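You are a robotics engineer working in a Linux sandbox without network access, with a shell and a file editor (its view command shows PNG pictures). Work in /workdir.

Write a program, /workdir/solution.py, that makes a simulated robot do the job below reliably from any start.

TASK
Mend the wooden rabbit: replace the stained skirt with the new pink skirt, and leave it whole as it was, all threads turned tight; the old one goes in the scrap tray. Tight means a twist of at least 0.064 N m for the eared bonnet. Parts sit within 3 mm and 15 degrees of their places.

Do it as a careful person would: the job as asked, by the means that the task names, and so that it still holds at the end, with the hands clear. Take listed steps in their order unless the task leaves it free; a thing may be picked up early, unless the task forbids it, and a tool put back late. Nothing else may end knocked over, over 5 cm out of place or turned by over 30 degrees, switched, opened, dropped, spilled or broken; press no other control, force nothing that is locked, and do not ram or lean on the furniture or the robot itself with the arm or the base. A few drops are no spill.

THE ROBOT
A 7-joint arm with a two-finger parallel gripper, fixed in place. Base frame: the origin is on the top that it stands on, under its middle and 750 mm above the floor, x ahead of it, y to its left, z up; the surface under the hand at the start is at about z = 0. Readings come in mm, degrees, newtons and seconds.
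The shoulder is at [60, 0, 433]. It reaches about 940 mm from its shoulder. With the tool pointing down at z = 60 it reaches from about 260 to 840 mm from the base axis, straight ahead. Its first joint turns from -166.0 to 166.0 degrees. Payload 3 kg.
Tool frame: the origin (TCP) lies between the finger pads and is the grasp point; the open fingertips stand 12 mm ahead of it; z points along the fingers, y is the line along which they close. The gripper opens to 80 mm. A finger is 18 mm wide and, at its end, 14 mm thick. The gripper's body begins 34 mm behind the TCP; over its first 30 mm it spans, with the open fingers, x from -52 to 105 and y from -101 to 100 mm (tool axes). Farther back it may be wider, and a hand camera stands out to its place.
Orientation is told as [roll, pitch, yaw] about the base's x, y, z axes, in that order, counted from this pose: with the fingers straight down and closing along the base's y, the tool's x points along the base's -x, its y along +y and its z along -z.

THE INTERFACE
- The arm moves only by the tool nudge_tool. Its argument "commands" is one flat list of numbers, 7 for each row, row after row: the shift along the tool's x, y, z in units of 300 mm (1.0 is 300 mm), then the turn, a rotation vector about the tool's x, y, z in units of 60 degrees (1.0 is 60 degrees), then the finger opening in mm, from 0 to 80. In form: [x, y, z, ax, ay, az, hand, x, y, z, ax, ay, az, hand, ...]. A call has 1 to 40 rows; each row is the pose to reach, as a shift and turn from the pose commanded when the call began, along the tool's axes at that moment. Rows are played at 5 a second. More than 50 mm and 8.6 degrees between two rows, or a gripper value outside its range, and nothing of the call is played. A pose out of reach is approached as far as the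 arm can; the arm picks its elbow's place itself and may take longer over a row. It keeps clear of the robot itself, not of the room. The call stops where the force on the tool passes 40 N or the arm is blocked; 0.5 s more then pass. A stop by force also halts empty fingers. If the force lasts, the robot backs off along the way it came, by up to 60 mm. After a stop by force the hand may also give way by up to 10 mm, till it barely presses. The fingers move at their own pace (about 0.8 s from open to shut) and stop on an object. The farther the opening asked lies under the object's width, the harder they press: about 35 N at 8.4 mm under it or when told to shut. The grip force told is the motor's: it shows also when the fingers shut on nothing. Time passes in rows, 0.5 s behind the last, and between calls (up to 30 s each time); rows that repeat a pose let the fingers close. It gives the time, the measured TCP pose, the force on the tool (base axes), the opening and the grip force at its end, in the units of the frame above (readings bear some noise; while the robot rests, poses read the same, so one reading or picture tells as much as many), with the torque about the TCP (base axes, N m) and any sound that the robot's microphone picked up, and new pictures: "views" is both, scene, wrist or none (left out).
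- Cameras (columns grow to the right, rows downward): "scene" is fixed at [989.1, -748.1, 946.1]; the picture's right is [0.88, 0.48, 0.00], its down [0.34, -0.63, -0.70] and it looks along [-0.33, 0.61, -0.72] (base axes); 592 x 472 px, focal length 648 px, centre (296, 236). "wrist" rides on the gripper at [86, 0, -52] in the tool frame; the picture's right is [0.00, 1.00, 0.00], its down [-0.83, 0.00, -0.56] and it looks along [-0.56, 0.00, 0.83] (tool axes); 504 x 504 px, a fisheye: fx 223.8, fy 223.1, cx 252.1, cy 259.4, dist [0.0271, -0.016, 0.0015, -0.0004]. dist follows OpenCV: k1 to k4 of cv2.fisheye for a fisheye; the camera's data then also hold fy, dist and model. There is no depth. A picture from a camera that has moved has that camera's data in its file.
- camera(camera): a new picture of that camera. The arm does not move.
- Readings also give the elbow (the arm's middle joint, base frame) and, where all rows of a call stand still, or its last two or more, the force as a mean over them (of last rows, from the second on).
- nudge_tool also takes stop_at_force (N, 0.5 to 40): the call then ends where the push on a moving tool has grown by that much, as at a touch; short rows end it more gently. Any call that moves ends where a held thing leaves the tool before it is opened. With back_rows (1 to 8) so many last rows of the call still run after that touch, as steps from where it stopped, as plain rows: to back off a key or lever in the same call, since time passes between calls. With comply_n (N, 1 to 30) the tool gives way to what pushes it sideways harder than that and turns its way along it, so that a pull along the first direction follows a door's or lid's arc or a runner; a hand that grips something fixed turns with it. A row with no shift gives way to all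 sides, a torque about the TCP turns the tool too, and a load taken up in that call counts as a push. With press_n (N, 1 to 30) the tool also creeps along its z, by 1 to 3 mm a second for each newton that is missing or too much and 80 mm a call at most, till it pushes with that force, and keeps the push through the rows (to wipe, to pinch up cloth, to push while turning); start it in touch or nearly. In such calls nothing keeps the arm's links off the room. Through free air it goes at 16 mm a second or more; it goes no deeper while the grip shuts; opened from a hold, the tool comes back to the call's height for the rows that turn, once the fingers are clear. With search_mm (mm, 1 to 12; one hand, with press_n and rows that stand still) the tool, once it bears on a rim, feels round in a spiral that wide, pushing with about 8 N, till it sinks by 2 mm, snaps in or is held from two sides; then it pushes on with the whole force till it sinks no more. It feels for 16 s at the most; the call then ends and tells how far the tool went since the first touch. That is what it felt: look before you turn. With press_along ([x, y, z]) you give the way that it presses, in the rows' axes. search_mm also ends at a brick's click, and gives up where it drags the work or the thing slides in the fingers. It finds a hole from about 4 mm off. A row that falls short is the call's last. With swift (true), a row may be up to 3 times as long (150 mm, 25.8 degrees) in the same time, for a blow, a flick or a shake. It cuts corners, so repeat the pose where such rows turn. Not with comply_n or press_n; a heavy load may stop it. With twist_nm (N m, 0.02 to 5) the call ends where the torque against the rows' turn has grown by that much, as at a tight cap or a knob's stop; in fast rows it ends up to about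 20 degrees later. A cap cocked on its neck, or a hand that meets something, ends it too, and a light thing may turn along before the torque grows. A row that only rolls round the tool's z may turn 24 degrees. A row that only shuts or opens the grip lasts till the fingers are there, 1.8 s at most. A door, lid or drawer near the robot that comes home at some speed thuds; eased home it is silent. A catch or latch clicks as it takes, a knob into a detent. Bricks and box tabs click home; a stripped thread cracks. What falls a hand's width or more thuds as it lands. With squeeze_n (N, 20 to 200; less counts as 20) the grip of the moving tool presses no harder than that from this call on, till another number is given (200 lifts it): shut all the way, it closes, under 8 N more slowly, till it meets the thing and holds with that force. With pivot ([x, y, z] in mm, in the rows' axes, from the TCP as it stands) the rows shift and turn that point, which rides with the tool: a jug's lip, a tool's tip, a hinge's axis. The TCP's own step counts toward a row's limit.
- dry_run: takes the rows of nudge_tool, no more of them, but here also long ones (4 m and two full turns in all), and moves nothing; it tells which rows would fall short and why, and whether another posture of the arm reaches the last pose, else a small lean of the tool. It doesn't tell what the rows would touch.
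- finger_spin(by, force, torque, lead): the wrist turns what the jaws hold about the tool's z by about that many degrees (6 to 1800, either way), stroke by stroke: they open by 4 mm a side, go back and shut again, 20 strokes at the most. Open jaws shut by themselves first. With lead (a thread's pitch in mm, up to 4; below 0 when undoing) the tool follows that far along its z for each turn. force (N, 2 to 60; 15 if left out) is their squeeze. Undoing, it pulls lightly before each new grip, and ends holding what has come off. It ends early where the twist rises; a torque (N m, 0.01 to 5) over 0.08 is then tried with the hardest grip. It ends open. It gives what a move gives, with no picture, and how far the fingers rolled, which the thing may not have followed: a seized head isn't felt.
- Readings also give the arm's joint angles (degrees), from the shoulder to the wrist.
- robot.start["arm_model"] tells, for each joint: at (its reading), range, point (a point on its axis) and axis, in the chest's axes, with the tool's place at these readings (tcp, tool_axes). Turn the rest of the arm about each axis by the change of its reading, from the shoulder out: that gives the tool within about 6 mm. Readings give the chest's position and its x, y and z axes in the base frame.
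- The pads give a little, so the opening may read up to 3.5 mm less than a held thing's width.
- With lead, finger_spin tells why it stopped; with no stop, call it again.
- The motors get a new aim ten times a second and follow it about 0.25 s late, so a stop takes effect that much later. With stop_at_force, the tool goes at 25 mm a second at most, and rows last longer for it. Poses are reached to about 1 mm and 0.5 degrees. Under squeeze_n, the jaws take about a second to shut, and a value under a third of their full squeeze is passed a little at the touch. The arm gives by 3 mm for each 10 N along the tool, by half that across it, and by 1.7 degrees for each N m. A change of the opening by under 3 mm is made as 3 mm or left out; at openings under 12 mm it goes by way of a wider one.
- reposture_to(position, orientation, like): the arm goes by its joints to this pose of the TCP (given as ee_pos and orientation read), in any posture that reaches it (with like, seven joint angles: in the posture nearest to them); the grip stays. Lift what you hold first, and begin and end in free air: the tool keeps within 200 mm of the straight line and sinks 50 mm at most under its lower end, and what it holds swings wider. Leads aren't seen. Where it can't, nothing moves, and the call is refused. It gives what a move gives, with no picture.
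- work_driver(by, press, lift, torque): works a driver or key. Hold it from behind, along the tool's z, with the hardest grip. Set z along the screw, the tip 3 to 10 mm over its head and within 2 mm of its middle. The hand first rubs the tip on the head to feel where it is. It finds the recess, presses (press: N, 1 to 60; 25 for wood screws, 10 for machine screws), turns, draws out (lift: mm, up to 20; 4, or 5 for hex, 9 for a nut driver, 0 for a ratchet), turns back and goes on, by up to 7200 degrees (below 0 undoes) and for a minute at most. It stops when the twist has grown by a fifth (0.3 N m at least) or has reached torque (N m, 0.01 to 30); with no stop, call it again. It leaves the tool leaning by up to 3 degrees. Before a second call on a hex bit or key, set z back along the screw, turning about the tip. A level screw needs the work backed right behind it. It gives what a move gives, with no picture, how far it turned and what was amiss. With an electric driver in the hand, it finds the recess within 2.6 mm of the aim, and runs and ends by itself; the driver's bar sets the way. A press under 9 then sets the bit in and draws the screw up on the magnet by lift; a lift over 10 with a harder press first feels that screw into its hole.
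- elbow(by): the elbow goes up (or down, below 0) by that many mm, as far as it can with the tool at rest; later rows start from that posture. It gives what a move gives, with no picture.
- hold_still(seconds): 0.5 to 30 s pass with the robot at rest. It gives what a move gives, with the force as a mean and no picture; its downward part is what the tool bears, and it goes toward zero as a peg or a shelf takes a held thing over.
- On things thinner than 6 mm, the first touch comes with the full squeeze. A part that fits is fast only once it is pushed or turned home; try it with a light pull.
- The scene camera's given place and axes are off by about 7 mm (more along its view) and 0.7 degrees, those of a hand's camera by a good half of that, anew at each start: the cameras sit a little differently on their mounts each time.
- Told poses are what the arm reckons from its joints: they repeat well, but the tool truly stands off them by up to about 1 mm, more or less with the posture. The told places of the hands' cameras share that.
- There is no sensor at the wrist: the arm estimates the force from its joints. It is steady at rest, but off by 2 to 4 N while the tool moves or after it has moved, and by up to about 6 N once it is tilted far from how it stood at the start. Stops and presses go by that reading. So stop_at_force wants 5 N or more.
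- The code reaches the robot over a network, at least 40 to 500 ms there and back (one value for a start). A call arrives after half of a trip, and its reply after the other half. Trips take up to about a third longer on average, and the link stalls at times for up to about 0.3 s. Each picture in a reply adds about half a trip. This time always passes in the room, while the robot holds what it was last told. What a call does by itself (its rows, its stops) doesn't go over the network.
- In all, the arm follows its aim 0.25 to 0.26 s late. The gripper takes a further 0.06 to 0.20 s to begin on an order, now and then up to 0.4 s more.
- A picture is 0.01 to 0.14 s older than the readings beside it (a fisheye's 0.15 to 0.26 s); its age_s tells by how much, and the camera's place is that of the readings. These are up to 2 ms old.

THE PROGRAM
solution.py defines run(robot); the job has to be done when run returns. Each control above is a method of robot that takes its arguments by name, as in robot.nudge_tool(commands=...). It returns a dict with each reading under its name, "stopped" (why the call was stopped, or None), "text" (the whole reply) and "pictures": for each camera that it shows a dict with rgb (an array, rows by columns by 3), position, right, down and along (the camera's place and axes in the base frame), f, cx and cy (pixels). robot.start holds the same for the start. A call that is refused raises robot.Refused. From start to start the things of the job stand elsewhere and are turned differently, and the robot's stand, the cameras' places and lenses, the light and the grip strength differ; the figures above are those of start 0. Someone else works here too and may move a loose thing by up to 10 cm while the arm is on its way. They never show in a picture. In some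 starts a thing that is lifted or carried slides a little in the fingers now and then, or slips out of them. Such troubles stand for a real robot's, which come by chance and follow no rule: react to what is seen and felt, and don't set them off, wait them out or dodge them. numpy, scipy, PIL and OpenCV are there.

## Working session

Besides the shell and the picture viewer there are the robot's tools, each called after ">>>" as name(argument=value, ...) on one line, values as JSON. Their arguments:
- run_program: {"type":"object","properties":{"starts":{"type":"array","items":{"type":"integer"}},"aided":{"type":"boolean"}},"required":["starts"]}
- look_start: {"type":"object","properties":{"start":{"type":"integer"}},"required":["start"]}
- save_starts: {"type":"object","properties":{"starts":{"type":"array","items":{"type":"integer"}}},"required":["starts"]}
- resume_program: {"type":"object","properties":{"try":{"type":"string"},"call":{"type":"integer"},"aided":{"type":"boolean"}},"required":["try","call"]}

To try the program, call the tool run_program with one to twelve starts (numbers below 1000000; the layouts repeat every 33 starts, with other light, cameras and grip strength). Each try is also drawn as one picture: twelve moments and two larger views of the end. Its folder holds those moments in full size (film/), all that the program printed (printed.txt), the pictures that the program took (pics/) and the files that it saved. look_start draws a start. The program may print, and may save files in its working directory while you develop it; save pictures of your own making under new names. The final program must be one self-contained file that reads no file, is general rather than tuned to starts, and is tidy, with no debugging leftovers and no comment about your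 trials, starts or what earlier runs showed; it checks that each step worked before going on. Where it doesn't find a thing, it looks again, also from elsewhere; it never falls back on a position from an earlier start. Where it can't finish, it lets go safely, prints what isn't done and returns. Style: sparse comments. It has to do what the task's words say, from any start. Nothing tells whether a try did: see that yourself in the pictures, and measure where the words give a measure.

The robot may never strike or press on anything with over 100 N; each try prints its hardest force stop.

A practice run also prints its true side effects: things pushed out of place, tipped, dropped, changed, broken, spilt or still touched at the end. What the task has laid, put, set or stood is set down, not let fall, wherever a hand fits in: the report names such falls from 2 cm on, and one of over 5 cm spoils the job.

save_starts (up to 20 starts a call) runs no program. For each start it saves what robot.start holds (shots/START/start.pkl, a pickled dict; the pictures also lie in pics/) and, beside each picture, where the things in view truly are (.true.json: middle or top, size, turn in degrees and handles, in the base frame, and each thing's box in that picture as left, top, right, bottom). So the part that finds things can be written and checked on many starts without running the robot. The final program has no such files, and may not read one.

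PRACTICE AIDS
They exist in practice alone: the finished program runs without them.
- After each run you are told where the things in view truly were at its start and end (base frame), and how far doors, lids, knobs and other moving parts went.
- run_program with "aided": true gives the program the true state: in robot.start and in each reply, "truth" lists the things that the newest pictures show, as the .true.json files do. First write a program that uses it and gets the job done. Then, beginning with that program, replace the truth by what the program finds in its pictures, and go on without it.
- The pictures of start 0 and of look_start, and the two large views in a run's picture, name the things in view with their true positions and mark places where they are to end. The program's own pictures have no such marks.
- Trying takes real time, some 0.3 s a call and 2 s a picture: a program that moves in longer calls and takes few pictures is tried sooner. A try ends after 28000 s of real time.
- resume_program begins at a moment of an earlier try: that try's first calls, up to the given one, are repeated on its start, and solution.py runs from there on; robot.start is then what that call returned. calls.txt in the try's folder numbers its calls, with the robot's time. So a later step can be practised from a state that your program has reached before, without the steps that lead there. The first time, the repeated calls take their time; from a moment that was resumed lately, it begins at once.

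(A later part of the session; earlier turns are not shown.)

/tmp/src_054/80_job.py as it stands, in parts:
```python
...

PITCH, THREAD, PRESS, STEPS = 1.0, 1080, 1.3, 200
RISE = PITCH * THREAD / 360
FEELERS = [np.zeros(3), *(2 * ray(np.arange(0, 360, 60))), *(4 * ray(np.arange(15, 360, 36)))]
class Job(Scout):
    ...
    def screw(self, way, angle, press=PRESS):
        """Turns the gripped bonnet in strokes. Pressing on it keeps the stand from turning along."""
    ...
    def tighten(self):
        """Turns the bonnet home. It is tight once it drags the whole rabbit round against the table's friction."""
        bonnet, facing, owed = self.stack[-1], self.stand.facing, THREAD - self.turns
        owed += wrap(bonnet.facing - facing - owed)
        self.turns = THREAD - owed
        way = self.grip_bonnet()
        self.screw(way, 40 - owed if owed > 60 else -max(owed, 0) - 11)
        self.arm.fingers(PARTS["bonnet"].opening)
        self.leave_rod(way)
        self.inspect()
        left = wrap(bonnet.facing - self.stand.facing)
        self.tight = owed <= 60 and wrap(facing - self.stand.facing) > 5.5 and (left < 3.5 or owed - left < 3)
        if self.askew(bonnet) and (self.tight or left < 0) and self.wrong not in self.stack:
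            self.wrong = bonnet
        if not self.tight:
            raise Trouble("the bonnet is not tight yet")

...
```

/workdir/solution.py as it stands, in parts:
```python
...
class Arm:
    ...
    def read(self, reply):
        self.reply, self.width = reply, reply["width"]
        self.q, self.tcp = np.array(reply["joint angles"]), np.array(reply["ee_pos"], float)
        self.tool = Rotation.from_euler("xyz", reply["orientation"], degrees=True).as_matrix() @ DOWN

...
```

```bash
cd /workdir; cat dev/tail.py | head -70; tail -40 runs/053_start212/log.txt | cut -c1-220
```

```text
# ======== DEV ========
import pickle as _pk, sys as _sys, time as _time, traceback as _tb
np.set_printoptions(precision=1,suppress=True,linewidth=200)
_N={'rabbit stand':'stand','pink skirt':'pink skirt','stained skirt':'stained skirt','blue bodice':'bodice','ruff collar':'collar','wooden rabbit head':'head','eared bonnet':'bonnet'}
_LOG=open('log.txt','w'); _SHOTS=[]; _S={'truth':{}, 'job':None,'t':0}
def _log(*a): print('%5.0f'%_S['t'],*a,file=_LOG,flush=True)
def _note(reply):
    _S['t']=reply.get('time',_S['t'])
    if reply.get('pictures'):
        _S['truth']={}
        for t in reply.get('truth') or []:
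            n=_N.get(t['name'])
            if n:
                f=t['yaw']-90; off={'bodice':4.0,'head':3.7}.get(n,0)
                _S['truth'][n]=(at(np.array(t['centre'])-off*ray(f)*(t['tilt']<15),t['foot_top_z'][0]),f,t['tilt'],np.array(t['centre']))
def _err(th):
    t=_S['truth'].get(th.name)
    if not t: return '%s at %s f%.0f'%(th.name,th.p,th.facing)
    return '%s at %s err %s f %.0f df %.0f tilt %.0f/%.0f'%(th.name,np.round(th.p).astype(int),at(th.middle,th.p[2])-t[0] if t[2]<15 else th.middle-t[3],t[1],wrap(th.facing-t[1]),th.tilt,t[2])
class _Robot:
    def __init__(s,r): s.r=r; s.start=r.start; s.Refused=r.Refused; s.n=0
    def __getattr__(s,k):
        def f(**kw):
            try: r=getattr(s.r,k)(**kw)
            except s.r.Refused as e: s.n+=1; _log('    #%d REFUSED'%s.n,k,str(e)[:200],np.round(_S['job'].arm.q),np.round(kw.get('like',0))); raise
            s.n+=1; _note(r)
            extra=[l for l in r['text'].split('\n') if any(w in l for w in ('sound','out of reach','heard'))]
            if k in('nudge_tool','reposture_to'):
                _log('    #%d'%s.n,k[:5],len(kw.get('commands',[]))//7,'f%d'%kw['stop_at_force'] if 'stop_at_force' in kw else '',r['ee_pos'],'F',r['force'],'Tz',r['ft_torque'][2],'w',r['width'],np.round(r['joint angles']).astype(int),(r['stopped'] or '').replace('the force on the tool changed','FSTOP|').split('|')[0][:70],*extra)
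            if k=='camera':
                j=_S['job']; _SHOTS.append(dict(n=s.n,p=j.arm.tcp,R=j.arm.tool,q=j.arm.q,width=j.arm.width,pictures=r['pictures'],truth=r.get('truth'),mount=j.arm.mount.copy(),cast=j.arm.cast,stack=[t.copy() for t in j.stack],loose=[t.copy() for t in j.loose],held=j.held and j.held.copy(),grip=j.grip))
                _log('    #%d picture %d'%(s.n,len(_SHOTS)-1))
            return r
        return f
_match=Scout.match
def _match2(self,views,group,play,*a,**k):
    sc,tr=_match(self,views,group,play,*a,**k)
    if not _S.get('quiet'): _log('  match%d %.2f mv %s'%(len(views),sc,tr[0].p-group[0].p),_err(tr[0]))
    _S['best']=max(_S.get('best',0),sc)
    return sc,tr
def _quiet(name,tell):
    f=getattr(Scout,name)
    def g(self,*a,**k):
        old=_S.get('quiet'); _S['quiet']=True; _S['best']=0; c=_time.process_time()
        try: r=f(self,*a,**k)
        finally: _S['quiet']=old
        _log('  %s %.2f %.0fs'%(name,_S['best'],_time.process_time()-c),_err(tell(self,r,a))); return r
    setattr(Scout,name,g)
_quiet('check_grip',lambda s,r,a:s.held); _quiet('lying',lambda s,r,a:r[1]); _quiet('seated',lambda s,r,a:r[1]); _quiet('locate',lambda s,r,a:a[0][0])
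Scout.match=_match2
_search=search
def search(views,group,*a,**k):
    r=_search(views,group,*a,**k); _log('  search %.2f'%r,_err(group[0])); return r
def _wrap(cls,name):
    f=getattr(cls,name)
    def g(self,*a,**k):
        _log(name.upper(),*[x.name for x in a if isinstance(x,Thing)],'held' if self.held else '',self.held.name if self.held else '','cpu %.0f'%_time.process_time())
        try: return f(self,*a,**k)
        except Trouble as e: _log('TROUBLE in',name,repr(e)); raise
    setattr(cls,name,g)
for _n in ('survey','take_off','park','scrap','fetch','put_on','recover','drag','thread','find','tighten','turn_back','inspect','give_up'):
    if hasattr(Job,_n): _wrap(Job,_n)
_go=Scout.go
def _go2(self,ways):
    if not ways: _log('  no ways')
    w=_go(self,ways); _log('  went way %d of %d cost %.1f heading %.0f dip %.0f dq %s'%([x is w for x in ways].index(True),len(ways),w.cost,bearing(ahead(w.R[0])),np.degrees(np.arctan2(-w.R[0][2,2],w.R[0][2,0])),np.round(self.arm.q-w.q[0]).astype(int))); return w
Scout.go=_go2
_init=Job.__init__
  929   went way 0 of 45 cost 1.1 heading -69 dip 90 dq [0 0 0 0 0 0 0]
  930     #498 nudge 1  [681.4, -126.5, 217.0] F [-1.4, 0.6, -0.9] Tz 0.0 w 50.0 [ -40   36   30  107  -25   44 -107] 
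  931     #500 picture 76
  931   locate 1.51 0s stand at [ 702 -182    0] err [-0.6  0.2  0. ] f -23 df -0 tilt 0/0
  932     #501 nudge 1  [680.4, -126.3, 217.2] F [0.7, 0.8, 0.7] Tz 0.04 w 50.0 [ -40   35   30  108  -25   44 -107] 
  935     #502 nudge 13 f7 [702.1, -181.8, 216.7] F [-1.2, 0.5, 0.6] Tz 0.17 w 50.0 [ -41   40   29   99  -25   48 -112] 
  936     #504 picture 77
  936   locate 1.41 0s stand at [ 702 -182    0] err [-0.8 -0.1  0. ] f -23 df 0 tilt 0/0
  937     #505 nudge 1  [702.1, -181.7, 216.8] F [1.0, 0.1, 1.0] Tz 0.25 w 50.0 [ -41   40   29   99  -25   48 -113] 
  939     #506 nudge 4 f7 [702.6, -182.3, 199.8] F [-0.5, 0.2, 0.9] Tz 0.43 w 50.0 [ -40   42   28   98  -26   46 -112] 
  940     #507 nudge 1  [702.5, -182.2, 200.0] F [-0.4, 0.4, 0.4] Tz 0.28 w 50.0 [ -41   42   28   99  -26   46 -113] 
  941     #508 nudge 1  [702.2, -181.7, 199.8] F [1.2, 1.4, 0.7] Tz 0.14 w 5.9 [ -41   42   28   99  -26   45 -113] 
  946     #509 nudge 21  [700.8, -183.3, 200.1] F [-2.5, -1.8, 2.6] Tz 0.12 w 5.9 [-32  39  17  99 -16  44 -63] 
  947     #510 nudge 1  [702.2, -182.0, 200.4] F [-0.1, -1.3, -0.3] Tz 0.1 w 50.0 [-32  39  18  99 -16  44 -63] 
  948     #511 nudge 4 f7 [702.0, -181.7, 217.4] F [0.7, 1.3, 0.3] Tz -0.06 w 50.0 [-32  37  18 100 -15  45 -63] 
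  951     #512 nudge 8  [701.6, -182.7, 217.0] F [-0.7, -0.3, 0.7] Tz 0.17 w 50.0 [ -40   40   28   99  -24   47 -114] 
  952     #513 nudge 2  [679.3, -127.0, 216.9] F [-0.2, -1.5, 0.3] Tz 0.08 w 50.0 [ -38   34   29  108  -24   43 -109] 
  952 INSPECT   cpu 94
  954     #514 repos 0  [697.1, -142.7, 308.9] F [-0.3, -1.0, -0.7] Tz -0.18 w 50.0 [-37  25  26 108 -14  44 -98] 
  956     #515 repos 0  [660.9, -253.9, 271.6] F [-1.4, 1.4, 0.5] Tz 0.03 w 50.0 [-49  31  26 105   3  46 -89] 
  956   went way 59 of 752 cost -2.6 heading -120 dip 105 dq [ 1  0 -1  0  1  0 -1]
  957     #517 picture 78
  960     #518 repos 0  [712.5, -143.8, 348.7] F [0.4, 0.0, 0.6] Tz 0.27 w 50.0 [ -66   28   53  118  -38   18 -133] 
  962     #519 repos 0  [569.9, -50.2, 212.0] F [0.6, 0.8, 0.2] Tz 0.29 w 50.0 [ -79   41   56  139  -79    6 -167] 
  962   went way 639 of 752 cost -5.9 heading 30 dip 60 dq [ 1 -1 -1  0  1 -1  0]
  963     #521 picture 79
  966     #522 repos 0  [606.0, -406.4, 221.8] F [0.1, -0.9, 0.1] Tz -0.07 w 50.0 [ -64   40   32  101  -43   42 -165] 
  968     #523 repos 0  [783.9, -228.4, 248.0] F [-0.1, -1.4, 0.6] Tz 0.1 w 50.0 [ -30   52   19   68  -17   62 -160] 
  968   went way 209 of 752 cost -4.5 heading -30 dip 90 dq [0 0 0 0 0 0 0]
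  969     #525 picture 80
  972     #526 repos 0  [719.3, -297.4, 253.9] F [1.3, -1.0, -0.7] Tz -0.15 w 50.0 [ -13   59   -6   54  -24   88 -107] 
  974     #527 repos 0  [765.0, -72.9, 329.1] F [1.0, -2.4, -0.2] Tz -0.33 w 50.0 [ 12  62 -14  43 -30 104 -58] 
  974   went way 421 of 752 cost -6.9 heading -120 dip 40 dq [-1  0  2 -1 -2  1  1]
  975     #529 picture 81
  975   locate 1.29 1s stand at [ 699 -184    0] err [-0.1 -0.8  0. ] f -33 df 11 tilt 0/0
  975   seated 1.37 1s stand at [ 699 -184    0] err [-0.3 -0.9  0.1] f -33 df -0 tilt 0/0
  975   seated 1.31 2s bodice at [ 699 -184   72] err [-0.3 -0.9 -0.2] f -33 df 0 tilt 0/0
  975   seated 1.42 2s bonnet at [ 699 -184  161] err [-0.3 -0.8 -0. ] f -33 df 0 tilt 0/0
  975   step at call 529
  975 END cpu 102
```

```bash
cd /workdir; grep -il "crack\|strip" runs/*/log.txt runs/*/printed.txt 2>/dev/null | head; grep -ih "crack" runs/*/printed.txt runs/*/log.txt 2>/dev/null | cut -c1-200 | head -5; ls dev | tr '\n' ' '; ls runs | head -30 | tr '\n' ' '; grep -l "finger_spin" runs/*/calls.txt | head
```

```text
a1.py a2.py a3.py a4.py around.sh b1.py b2.py b3.py b4.py b5.py b6.py base0.py c1.py c10.py c11.py c12.py c13.py c14.py c2.py c3.py c4.py c5.py c6.py c7.py c8.py c9.py cal.pkl collect.py collect2.py collect3.py collect4.py d1.py d10.py d11.py d12.py d13.py d14.py d15.py d16.py d2.py d3.py d4.py d5.py d6.py d7.py d8.py d9.py dv.py e1.py e10.py e11.py e12.py e2.py e3.py e4.py e5.py e6.py e7.py e8.py e9.py ev.sh flip.py lg.sh lib.py m1.py m2.py map.py mk.sh o.png p1.py p2.py p3.py p4.py p5.py p6.py p7.py p8.py pic.py plan.py plan035.py r1.py room0.pkl room10.pkl room11.pkl room12.pkl room15.pkl room25.pkl room30.pkl room8.pkl s1.py s2.py s3.py seq.sh shape.py sol.py summ.py tail.py throw.py tr.py vz.py x1.py x2.py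 003_start0 004_start0 005_start0 006_start0 007_start0 008_start0 009_start0 010_start0 011_start0 012_start0 013_start12 013_start30 014_start0 015_start0 016_start0 016_start30 017_start1 017_start10 017_start11 017_start12 017_start13 017_start15 017_start16 017_start18 017_start20 017_start25 017_start7 017_start8 018_start0 018_start10 
```

```bash
cd /workdir; cat > dev/twist.py <<'E'
import numpy as np
def run(robot):
    def state(tag):
        r=robot.camera(camera='scene'); T={t['name']:t for t in r.get('truth') or []}
        print(tag,'| stand',T.get('rabbit stand',{}).get('yaw'),'bonnet',T.get('eared bonnet',{}).get('yaw'),flush=True)
    def roll(angle,hand,rate=3,**k):
        n=int(round(abs(angle)/rate)); y0=robot.hold_still(seconds=0.5)
        rows=[[0,0,0,0,0,angle*(i+1)/n/60,hand] for i in range(n)]
        r=robot.nudge_tool(commands=np.ravel(rows).tolist(),**k); y1=robot.hold_still(seconds=0.5)
        return 'asked %d went %.1f %s Fz %.1f Tz %.2f->%.2f %s'%(angle,y0['orientation'][2]-y1['orientation'][2],k,y1['force'][2],y0['ft_torque'][2],y1['ft_torque'][2],(r['stopped'] or '')[:90])
    state('start')
    robot.nudge_tool(commands=[0,0,1.3/300,0,0,0,0])
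    state(roll(15,0,twist_nm=0.064))
    state(roll(15,0,twist_nm=0.064))
    state(roll(21,0,twist_nm=0.064))
    for tw in (0.064,0.08,0.1,0.13,0.16,0.2):
        state(roll(-3,0)); state(roll(15,0,twist_nm=tw))
    robot.nudge_tool(commands=[0,0,1.5/300,0,0,0,0])
    state('harder '+roll(12,0))
    robot.nudge_tool(commands=[0,0,2/300,0,0,0,0])
    state('harder '+roll(12,0))
    robot.nudge_tool(commands=[0,0,0,0,0,0,50]); robot.nudge_tool(commands=[0,0,-40/300,0,0,0,50]); state('open')
    for tw in (0.02,0.04,0.064,0.1):
        roll(-3,50); print('air',roll(15,50,twist_nm=tw))
E
cp dev/twist.py solution.py
```

```text
(no output)
```

>>> resume_program(try="053_start212", call=508, aided=true)

```text
start 212: the program ran to its end; ended at 1029 s after 99 calls; force stops 0; side effects: none; picture: runs/055_start212/film.png
truly, at the start (base frame, mm): rabbit stand middle [701.0, -180.0, 86.0], turned 71.0 degrees; pink skirt middle [654.0, -34.0, 25.0], turned 14.0 degrees; blue bodice middle [705.0, -181.0, 91.0], turned 71.0 degrees; ruff collar middle [701.0, -180.0, 115.0], turned 71.0 degrees; wooden rabbit head middle [705.0, -181.0, 140.0], turned 71.0 degrees; eared bonnet middle [701.0, -180.0, 194.0], turned 71.0 degrees; stained skirt middle [701.0, -180.0, 47.0], turned 71.0 degrees; scrap tray top [660.0, 125.0, 4.0], turned 90.0 degrees; doll ear middle [269.0, -163.0, 224.0], turned to 0.1 degrees (shut -60.0, open 60.0); doll ear middle [195.0, -161.0, 224.0], turned to 0.1 degrees (shut -60.0, open 60.0); far doll arm middle [297.0, -209.0, 67.0], turned to 0.0 degrees (shut -40.0, open 170.0); felt rabbit doll middle [230.0, -211.0, 106.0], turned -90.0 degrees; lace roll middle [335.0, -299.0, 18.0], turned -90.0 degrees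; grey ribbon roll middle [310.0, -285.0, 20.0], turned -90.0 degrees; ball of yarn middle [337.0, -14.0, 53.0], turned 110.0 degrees; doll skirt middle [227.0, -235.0, 50.0], its own corners [[177.0, -216.0, 6.0], [168.0, -348.0, 36.0], [268.0, -344.0, 33.0], [278.0, -169.0, 11.0]], 49% lying open
truly, at the end (base frame, mm): rabbit stand middle [703.0, -182.0, 86.0], turned 50.0 degrees; pink skirt middle [704.0, -182.0, 47.0], turned -31.0 degrees; blue bodice middle [706.0, -184.0, 91.0], turned 51.0 degrees; ruff collar middle [703.0, -181.0, 115.0], turned 52.0 degrees; wooden rabbit head middle [706.0, -183.0, 140.0], turned 51.0 degrees; eared bonnet middle [703.0, -182.0, 194.0], turned 50.0 degrees; stained skirt middle [674.0, 115.0, 29.0], turned 156.0 degrees; scrap tray top [660.0, 125.0, 4.0], turned 90.0 degrees; ball of yarn middle [448.0, 1.0, 49.0], turned -83.0 degrees; scrap tray middle [660.0, 125.0, 11.0], turned 90.0 degrees; ball of yarn middle [379.0, 67.0, 104.0], turned -70.0 degrees; doll ear middle [269.0, -163.0, 224.0], turned to 0.1 degrees (shut -60.0, open 60.0); far doll arm middle [297.0, -209.0, 67.0], turned to 0.0 degrees (shut -40.0, open 170.0); pink ribbon roll middle [351.0, -336.0, 19.0], turned -90.0 degrees; ball of yarn middle [337.0, -14.0, 53.0], turned 110.0 degrees; lace roll middle [335.0, -299.0, 18.0], turned -90.0 degrees
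truly, parts that move: doll ear turns from -60 (shut) to 60 (open) degrees: 0.1 at the start, 0.1 to 0.1 on the way, 0.1 at the end; doll ear turns from -60 (shut) to 60 (open) degrees: 0.1 at the start, 0.1 to 0.1 on the way, 0.1 at the end; far doll arm turns from -40 (shut) to 170 (open) degrees: 0 at the start, 0 to 0 on the way, 0 at the end; doll ear turns from -60 (shut) to 60 (open) degrees: 0.1 at the start, 0.1 to 0.1 on the way, 0.1 at the end; doll leg turns from -12 (shut) to 85 (open) degrees: -0.1 at the start, -0.1 to -0.1 on the way, -0.1 at the end
_nm': 0.064} Fz 0.9 Tz -0.06->-0.07 stopped in row 2: the torque grew by the amount asked; the commanded pose is now the measu | stand 67.0 bonnet 97.0
asked 21 went 0.8 {'twist_nm': 0.064} Fz -0.1 Tz -0.05->0.14 stopped in row 2: the torque grew by the amount asked; the commanded pose is now the measu | stand 67.0 bonnet 96.0
asked -3 went -2.8 {} Fz 1.4 Tz 0.14->0.05  | stand 67.0 bonnet 99.0
asked 15 went 5.6 {'twist_nm': 0.064} Fz 1.1 Tz 0.05->0.11 stopped in row 4: the torque grew by the amount asked; the commanded pose is now the measu | stand 67.0 bonnet 93.0
asked -3 went -2.7 {} Fz 2.0 Tz 0.12->0.09  | stand 67.0 bonnet 96.0
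asked 15 went 3.9 {'twist_nm': 0.08} Fz 1.0 Tz 0.09->0.00 stopped in row 3: the torque grew by the amount asked; the commanded pose is now the measu | stand 67.0 bonnet 92.0
asked -3 went -2.7 {} Fz -0.3 Tz 0.01->0.13  | stand 67.0 bonnet 95.0
asked 15 went 14.8 {'twist_nm': 0.1} Fz 0.0 Tz 0.11->0.10  | stand 67.0 bonnet 80.0
asked -3 went -2.8 {} Fz 0.9 Tz 0.10->-0.10  | stand 67.0 bonnet 83.0
asked 15 went 2.2 {'twist_nm': 0.13} Fz 0.1 Tz -0.10->0.19 stopped in row 3: the torque grew by the amount asked; the commanded pose is now the measu | stand 67.0 bonnet 81.0
asked -3 went -3.1 {} Fz -0.2 Tz 0.18->0.05  | stand 67.0 bonnet 84.0
asked 15 went 12.9 {'twist_nm': 0.16} Fz 0.2 Tz 0.06->-0.12 stopped in row 5: the torque grew by the amount asked; the commanded pose is now the measu | stand 67.0 bonnet 71.0
asked -3 went -3.0 {} Fz 0.8 Tz -0.12->-0.05  | stand 67.0 bonnet 74.0
asked 15 went 1.3 {'twist_nm': 0.2} Fz 0.3 Tz -0.03->0.01 stopped in row 2: the torque grew by the amount asked; the commanded pose is now the measu | stand 67.0 bonnet 73.0
harder asked 12 went 11.3 {} Fz 2.9 Tz 0.00->0.28  | stand 62.0 bonnet 62.0
harder asked 12 went 11.7 {} Fz 8.3 Tz 0.22->0.46  | stand 50.0 bonnet 50.0
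open | stand 50.0 bonnet 50.0
air asked 15 went 3.8 {'twist_nm': 0.02} Fz 0.2 Tz 0.07->0.04 stopped in row 3: the torque grew by the amount asked; the commanded pose is now the measu
air asked 15 went 0.6 {'twist_nm': 0.04} Fz 1.3 Tz 0.07->0.02 stopped in row 2: the torque grew by the amount asked; the commanded pose is now the measu
air asked 15 went 3.9 {'twist_nm': 0.064} Fz 1.6 Tz 0.14->0.05 stopped in row 3: the torque grew by the amount asked; the commanded pose is now the measu
air asked 15 went 4.8 {'twist_nm': 0.1} Fz 1.2 Tz 0.01->0.03 stopped in row 3: the torque grew by the amount asked; the commanded pose is now the measu
```

```bash
cd /workdir; cat > dev/twist.py <<'E'
import numpy as np
def run(robot):
    def state():
        r=robot.camera(camera='scene'); T={t['name']:t for t in r.get('truth') or []}
        return 'stand %s bonnet %s'%(T.get('rabbit stand',{}).get('yaw'),T.get('eared bonnet',{}).get('yaw'))
    def go(dz,angle,hand):
        n=max(int(round(abs(angle)/2)),int(abs(dz)/2),1)
        r=robot.nudge_tool(commands=np.ravel([[0,0,dz*(i+1)/n/300,0,0,angle*(i+1)/n/60,hand] for i in range(n)]).tolist())
        if 'crack' in r['text'] or r['stopped']: print(r['text'][:300].replace('\n',' '))
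        y=robot.hold_still(seconds=1); return y['force'][2],y['ft_torque'][2],y['ee_pos'][2]
    def tell(tag,rows):
        a=np.array(rows); print(tag,'Fz %.1f+-%.1f Tz %.3f+-%.3f z %.1f'%(a[:,0].mean(),a[:,0].std()/len(a)**.5,a[:,1].mean(),a[:,1].std()/len(a)**.5,a[:,2].mean()),flush=True)
    go(1.3,0,0); go(0,44,0); go(-1.3,0,0); print(state())
    rows=[]
    for i in range(8):
        go(-8,0,0); rows+=[go(-3,0,0),go(3,0,0)]; go(8,0,0)
    tell('lifted',rows)
    z=0
    for press in (0,1.3,3,5,8,12):
        go(press-z,0,0); z=press
        tell('press %.1f'%press,[go(0,3,0) for _ in range(10)]); print('   ',state())
    go(-z,0,0); go(0,0,50); go(-40,0,50); go(0,-60,50)
    tell('air turn',[go(0,3,50) for _ in range(20)])
    rows=[]
    for i in range(8):
        go(-8,0,50); rows+=[go(-3,0,50),go(3,0,50)]; go(8,0,50)
    tell('air lift',rows)
E
cp dev/twist.py solution.py
```

```text
(no output)
```

>>> resume_program(try="053_start212", call=508, aided=true)

```text
start 212: the program ran to its end; ended at 1364 s after 321 calls; force stops 0; side effects: none; picture: runs/056_start212/film.png
truly, at the start (base frame, mm): rabbit stand middle [701.0, -180.0, 86.0], turned 71.0 degrees; pink skirt middle [654.0, -34.0, 25.0], turned 14.0 degrees; blue bodice middle [705.0, -181.0, 91.0], turned 71.0 degrees; ruff collar middle [701.0, -180.0, 115.0], turned 71.0 degrees; wooden rabbit head middle [705.0, -181.0, 140.0], turned 71.0 degrees; eared bonnet middle [701.0, -180.0, 194.0], turned 71.0 degrees; stained skirt middle [701.0, -180.0, 47.0], turned 71.0 degrees; scrap tray top [660.0, 125.0, 4.0], turned 90.0 degrees; doll ear middle [269.0, -163.0, 224.0], turned to 0.1 degrees (shut -60.0, open 60.0); doll ear middle [195.0, -161.0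, 224.0], turned to 0.1 degrees (shut -60.0, open 60.0); far doll arm middle [297.0, -209.0, 67.0], turned to 0.0 degrees (shut -40.0, open 170.0); felt rabbit doll middle [230.0, -211.0, 106.0], turned -90.0 degrees; lace roll middle [335.0, -299.0, 18.0], turned -90.0 degrees; grey ribbon roll middle [310.0, -285.0, 20.0], turned -90.0 degrees; ball of yarn middle [337.0, -14.0, 53.0], turned 110.0 degrees; doll skirt middle [227.0, -235.0, 50.0], its own corners [[177.0, -216.0, 6.0], [168.0, -348.0, 36.0], [268.0, -344.0, 33.0], [278.0, -169.0, 11.0]], 49% lying open
truly, at the end (base frame, mm): rabbit stand middle [702.0, -181.0, 86.0], turned -111.0 degrees; pink skirt middle [701.0, -181.0, 47.0], turned 168.0 degrees; blue bodice middle [698.0, -180.0, 91.0], turned -109.0 degrees; ruff collar middle [701.0, -181.0, 115.0], turned -109.0 degrees; wooden rabbit head middle [698.0, -180.0, 140.0], turned -109.0 degrees; eared bonnet middle [702.0, -181.0, 194.0], turned -111.0 degrees; stained skirt middle [674.0, 115.0, 29.0], turned 156.0 degrees; scrap tray top [660.0, 125.0, 4.0], turned 90.0 degrees; ball of yarn middle [448.0, 1.0, 49.0], turned -83.0 degrees; scrap tray middle [660.0, 125.0, 11.0], turned 90.0 degrees; ball of yarn middle [379.0, 67.0, 104.0], turned -70.0 degrees; doll ear middle [269.0, -163.0, 224.0], turned to 0.1 degrees (shut -60.0, open 60.0); far doll arm middle [297.0, -209.0, 67.0], turned to 0.0 degrees (shut -40.0, open 170.0); pink ribbon roll middle [351.0, -336.0, 19.0], turned -90.0 degrees; ball of yarn middle [337.0, -14.0, 53.0], turned 110.0 degrees; lace roll middle [335.0, -299.0, 18.0], turned -90.0 degrees
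truly, parts that move: doll ear turns from -60 (shut) to 60 (open) degrees: 0.1 at the start, 0.1 to 0.1 on the way, 0.1 at the end; doll ear turns from -60 (shut) to 60 (open) degrees: 0.1 at the start, 0.1 to 0.1 on the way, 0.1 at the end; far doll arm turns from -40 (shut) to 170 (open) degrees: 0 at the start, 0 to 0 on the way, 0 at the end; doll ear turns from -60 (shut) to 60 (open) degrees: 0.1 at the start, 0.1 to 0.1 on the way, 0.1 at the end
stand 61.0 bonnet 69.0
lifted Fz -8.8+-0.2 Tz 0.069+-0.027 z 209.6
press 0.0 Fz -7.0+-0.5 Tz 0.103+-0.028 z 200.6
    stand 32.0 bonnet 39.0
press 1.3 Fz -2.5+-0.2 Tz 0.074+-0.028 z 200.5
    stand 2.0 bonnet 9.0
press 3.0 Fz 0.3+-0.4 Tz 0.061+-0.030 z 200.2
    stand -28.0 bonnet -21.0
press 5.0 Fz 4.7+-0.3 Tz 0.266+-0.046 z 199.9
    stand -50.0 bonnet -50.0
press 8.0 Fz 10.4+-0.3 Tz 0.463+-0.027 z 199.9
    stand -79.0 bonnet -79.0
press 12.0 Fz 16.5+-0.4 Tz 0.585+-0.018 z 199.4
    stand -108.0 bonnet -108.0
air turn Fz 0.1+-0.2 Tz 0.061+-0.017 z 240.5
air lift Fz 0.6+-0.2 Tz 0.069+-0.025 z 249.9
```

```bash
cd /workdir; cp /tmp/solution_054.py solution.py; head -4 runs/055_start212/printed.txt | cut -c1-200; head -3 runs/056_start212/printed.txt | cut -c1-200; grep -n "seated\|TIGHTEN\|TURN_BACK" runs/053_start212/log.txt | tail -8 | cut -c1-150; cd dev; python tr.py 053_start212 | tail -8 | cut -c1-200; cat tr.py
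```

```text
start | stand 67.0 bonnet 113.0
asked 15 went 14.7 {'twist_nm': 0.064} Fz 3.2 Tz 0.19->-0.04  | stand 67.0 bonnet 98.0
asked 15 went 1.0 {'twist_nm': 0.064} Fz 0.9 Tz -0.06->-0.07 stopped in row 2: the torque grew by the amount asked; the commanded pose is now the measu | stand 67.0 bonnet 97.0
asked 21 went 0.8 {'twist_nm': 0.064} Fz -0.1 Tz -0.05->0.14 stopped in row 2: the torque grew by the amount asked; the commanded pose is now the measu | stand 67.0 bonnet 96.0
stand 61.0 bonnet 69.0
lifted Fz -8.8+-0.2 Tz 0.069+-0.027 z 209.6
press 0.0 Fz -7.0+-0.5 Tz 0.103+-0.028 z 200.6
505:  779   seated 1.40 1s head at [ 700 -181  120] err [-0.1  0.1 -0. ] f -19 df 1 tilt 0/0
592:  922   seated 1.36 1s stand at [ 703 -183    0] err [-0.  -0.5 -0. ] f -23 df -1 tilt 0/0
593:  922   seated 1.31 2s bodice at [ 703 -182   71] err [-0.1 -2.  -0.5] f -22 df -2 tilt 0/0
594:  922   seated 1.40 2s bonnet at [ 703 -183  161] err [-0.  -0.7 -0.3] f 22 df -1 tilt 0/0
596:  922 TIGHTEN   cpu 93
633:  975   seated 1.37 1s stand at [ 699 -184    0] err [-0.3 -0.9  0.1] f -33 df -0 tilt 0/0
634:  975   seated 1.31 2s bodice at [ 699 -184   72] err [-0.3 -0.9 -0.2] f -33 df 0 tilt 0/0
635:  975   seated 1.42 2s bonnet at [ 699 -184  161] err [-0.3 -0.8 -0. ] f -33 df 0 tilt 0/0
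17 99 eared bo (60, (595.0, -481.0), 0.0)
69 438 eared bo (60, (594.0, -481.0), 111.0)
70 444 eared bo (-18, (683.0, -238.0), 178.0)
71 448 eared bo (-19, (700.0, -180.0), 177.0)
72 486 rabbit s (-23, (703.0, -182.0), 0.0)
72 486 eared bo (22, (703.0, -182.0), 161.0)
78 517 rabbit s (-33, (699.0, -183.0), 0.0)
78 517 eared bo (-33, (699.0, -183.0), 161.0)
from dv import *
def shots(r): return pickle.load(open(f'/workdir/runs/{r}/shots.pkl','rb'))
if __name__=='__main__':
  for r in sys.argv[1:]:
    S=shots(r); last={}; print('==',r)
    for i,s in enumerate(S['shots']):
        for t in s['truth'] or []:
            if t['name'] in('rabbit stand','eared bonnet'):
                k=(round(t['yaw']-90),tuple(t['centre'][:2]),t['foot_top_z'][0])
                if last.get(t['name'])!=k: print(i,s['n'],t['name'][:8],k)
                last[t['name']]=k
```

```bash
cd /workdir; cat > dev/twist.py <<'E'
import numpy as np
def run(robot):
    def state():
        r=robot.camera(camera='scene'); T={t['name']:t for t in r.get('truth') or []}
        return 'stand %s bonnet %s'%(T.get('rabbit stand',{}).get('yaw'),T.get('eared bonnet',{}).get('yaw'))
    def go(dz,angle,hand):
        n=max(int(round(abs(angle)/3)),int(abs(dz)/2),1)
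        r=robot.nudge_tool(commands=np.ravel([[0,0,dz*(i+1)/n/300,0,0,angle*(i+1)/n/60,hand] for i in range(n)]).tolist())
        if 'crack' in r['text'] or r['stopped']: print(r['text'][:200].replace('\n',' '),r['stopped'])
        return r
    def stroke(press,angle):
        go(press,0,0); go(0,angle,0); f=robot.hold_still(seconds=1)['force'][2]; go(-press,0,0); go(0,0,50)
        print('press %4.1f turn %3d Fz %4.1f'%(press,angle,f),state(),flush=True); go(0,0,0)
    for press,angle in ((1.3,56),(3.5,60)):
        stroke(press,angle)
        for p in (-2,0,1.3,3.5): stroke(p,-9)
    stroke(3.5,50)
    for p in (12,16,20): stroke(p,9)
    go(0,0,50); go(-40,0,50)
E
cp dev/twist.py solution.py
```

```text
(no output)
```

>>> resume_program(try="053_start212", call=508, aided=true)

```text
start 212: the program ran to its end; ended at 1065 s after 100 calls; force stops 0; side effects: none; picture: runs/057_start212/film.png
truly, at the start (base frame, mm): rabbit stand middle [701.0, -180.0, 86.0], turned 71.0 degrees; pink skirt middle [654.0, -34.0, 25.0], turned 14.0 degrees; blue bodice middle [705.0, -181.0, 91.0], turned 71.0 degrees; ruff collar middle [701.0, -180.0, 115.0], turned 71.0 degrees; wooden rabbit head middle [705.0, -181.0, 140.0], turned 71.0 degrees; eared bonnet middle [701.0, -180.0, 194.0], turned 71.0 degrees; stained skirt middle [701.0, -180.0, 47.0], turned 71.0 degrees; scrap tray top [660.0, 125.0, 4.0], turned 90.0 degrees; doll ear middle [269.0, -163.0, 224.0], turned to 0.1 degrees (shut -60.0, open 60.0); doll ear middle [195.0, -161.0, 224.0], turned to 0.1 degrees (shut -60.0, open 60.0); far doll arm middle [297.0, -209.0, 67.0], turned to 0.0 degrees (shut -40.0, open 170.0); felt rabbit doll middle [230.0, -211.0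, 106.0], turned -90.0 degrees; lace roll middle [335.0, -299.0, 18.0], turned -90.0 degrees; grey ribbon roll middle [310.0, -285.0, 20.0], turned -90.0 degrees; ball of yarn middle [337.0, -14.0, 53.0], turned 110.0 degrees; doll skirt middle [227.0, -235.0, 50.0], its own corners [[177.0, -216.0, 6.0], [168.0, -348.0, 36.0], [268.0, -344.0, 33.0], [278.0, -169.0, 11.0]], 49% lying open
truly, at the end (base frame, mm): rabbit stand middle [708.0, -179.0, 86.0], turned 1.0 degrees; pink skirt middle [709.0, -180.0, 47.0], turned -81.0 degrees; blue bodice middle [709.0, -183.0, 91.0], turned 2.0 degrees; ruff collar middle [709.0, -180.0, 115.0], turned 2.0 degrees; wooden rabbit head middle [709.0, -183.0, 140.0], turned 2.0 degrees; eared bonnet middle [708.0, -179.0, 194.0], turned 1.0 degrees; stained skirt middle [674.0, 115.0, 29.0], turned 156.0 degrees; scrap tray top [660.0, 125.0, 4.0], turned 90.0 degrees; ball of yarn middle [448.0, 1.0, 49.0], turned -83.0 degrees; scrap tray middle [660.0, 125.0, 11.0], turned 90.0 degrees; ball of yarn middle [379.0, 67.0, 104.0], turned -70.0 degrees; doll ear middle [269.0, -163.0, 224.0], turned to 0.1 degrees (shut -60.0, open 60.0); far doll arm middle [297.0, -209.0, 67.0], turned to 0.0 degrees (shut -40.0, open 170.0); pink ribbon roll middle [351.0, -336.0, 19.0], turned -90.0 degrees; ball of yarn middle [337.0, -14.0, 53.0], turned 110.0 degrees; lace roll middle [335.0, -299.0, 18.0], turned -90.0 degrees
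truly, parts that move: doll ear turns from -60 (shut) to 60 (open) degrees: 0.1 at the start, 0.1 to 0.1 on the way, 0.1 at the end; doll ear turns from -60 (shut) to 60 (open) degrees: 0.1 at the start, 0.1 to 0.1 on the way, 0.1 at the end; far doll arm turns from -40 (shut) to 170 (open) degrees: 0 at the start, 0 to 0 on the way, 0 at the end; doll ear turns from -60 (shut) to 60 (open) degrees: 0.1 at the start, 0.1 to 0.1 on the way, 0.1 at the end
press  1.3 turn  56 Fz  3.3 stand 57.0 bonnet 57.0
press -2.0 turn  -9 Fz -6.5 stand 66.0 bonnet 66.0
press  0.0 turn  -9 Fz -0.8 stand 66.0 bonnet 74.0
press  1.3 turn  -9 Fz  2.8 stand 66.0 bonnet 83.0
press  3.5 turn  -9 Fz  7.6 stand 66.0 bonnet 92.0
press  3.5 turn  60 Fz  6.7 stand 33.0 bonnet 33.0
press -2.0 turn  -9 Fz -4.3 stand 41.0 bonnet 41.0
press  0.0 turn  -9 Fz  1.1 stand 48.0 bonnet 50.0
press  1.3 turn  -9 Fz  2.6 stand 48.0 bonnet 60.0
press  3.5 turn  -9 Fz  1.4 stand 53.0 bonnet 69.0
press  3.5 turn  50 Fz  7.3 stand 19.0 bonnet 19.0
press 12.0 turn   9 Fz 19.4 stand 10.0 bonnet 10.0
press 16.0 turn   9 Fz 27.7 stand 1.0 bonnet 1.0
press 20.0 turn   9 Fz 33.9 stand 1.0 bonnet 1.0
```

```bash
cd /workdir; python - <<'E'
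p='src/80_job.py'; s=open(p).read()
s=s.replace("""PITCH, THREAD, PRESS, STEPS = 1.0, 1080, 1.3, 200
""","""PITCH, THREAD, STEPS = 1.0, 1080, 200
PRESS, HARD_PRESS = 1.3, 3.5  # mm; under the hard one the stand slips at about 0.3 N m
""")
old="""        self.screw(way, 40 - owed if owed > 60 else -max(owed, 0) - 11)
"""
new="""        if owed > 60:
            self.screw(way, 40 - owed)
        else:
            self.screw(way, -max(owed, 0) - 11, HARD_PRESS)
"""
assert old in s; open(p,'w').write(s.replace(old,new))
E
dev/mk.sh final; diff /tmp/solution_054.py solution.py
```

```text
1652c1652,1653
< PITCH, THREAD, PRESS, STEPS = 1.0, 1080, 1.3, 200
---
> PITCH, THREAD, STEPS = 1.0, 1080, 200
> PRESS, HARD_PRESS = 1.3, 3.5  # mm; under the hard one the stand slips at about 0.3 N m
1996c1997,2000
<         self.screw(way, 40 - owed if owed > 60 else -max(owed, 0) - 11)
---
>         if owed > 60:
>             self.screw(way, 40 - owed)
>         else:
>             self.screw(way, -max(owed, 0) - 11, HARD_PRESS)
```

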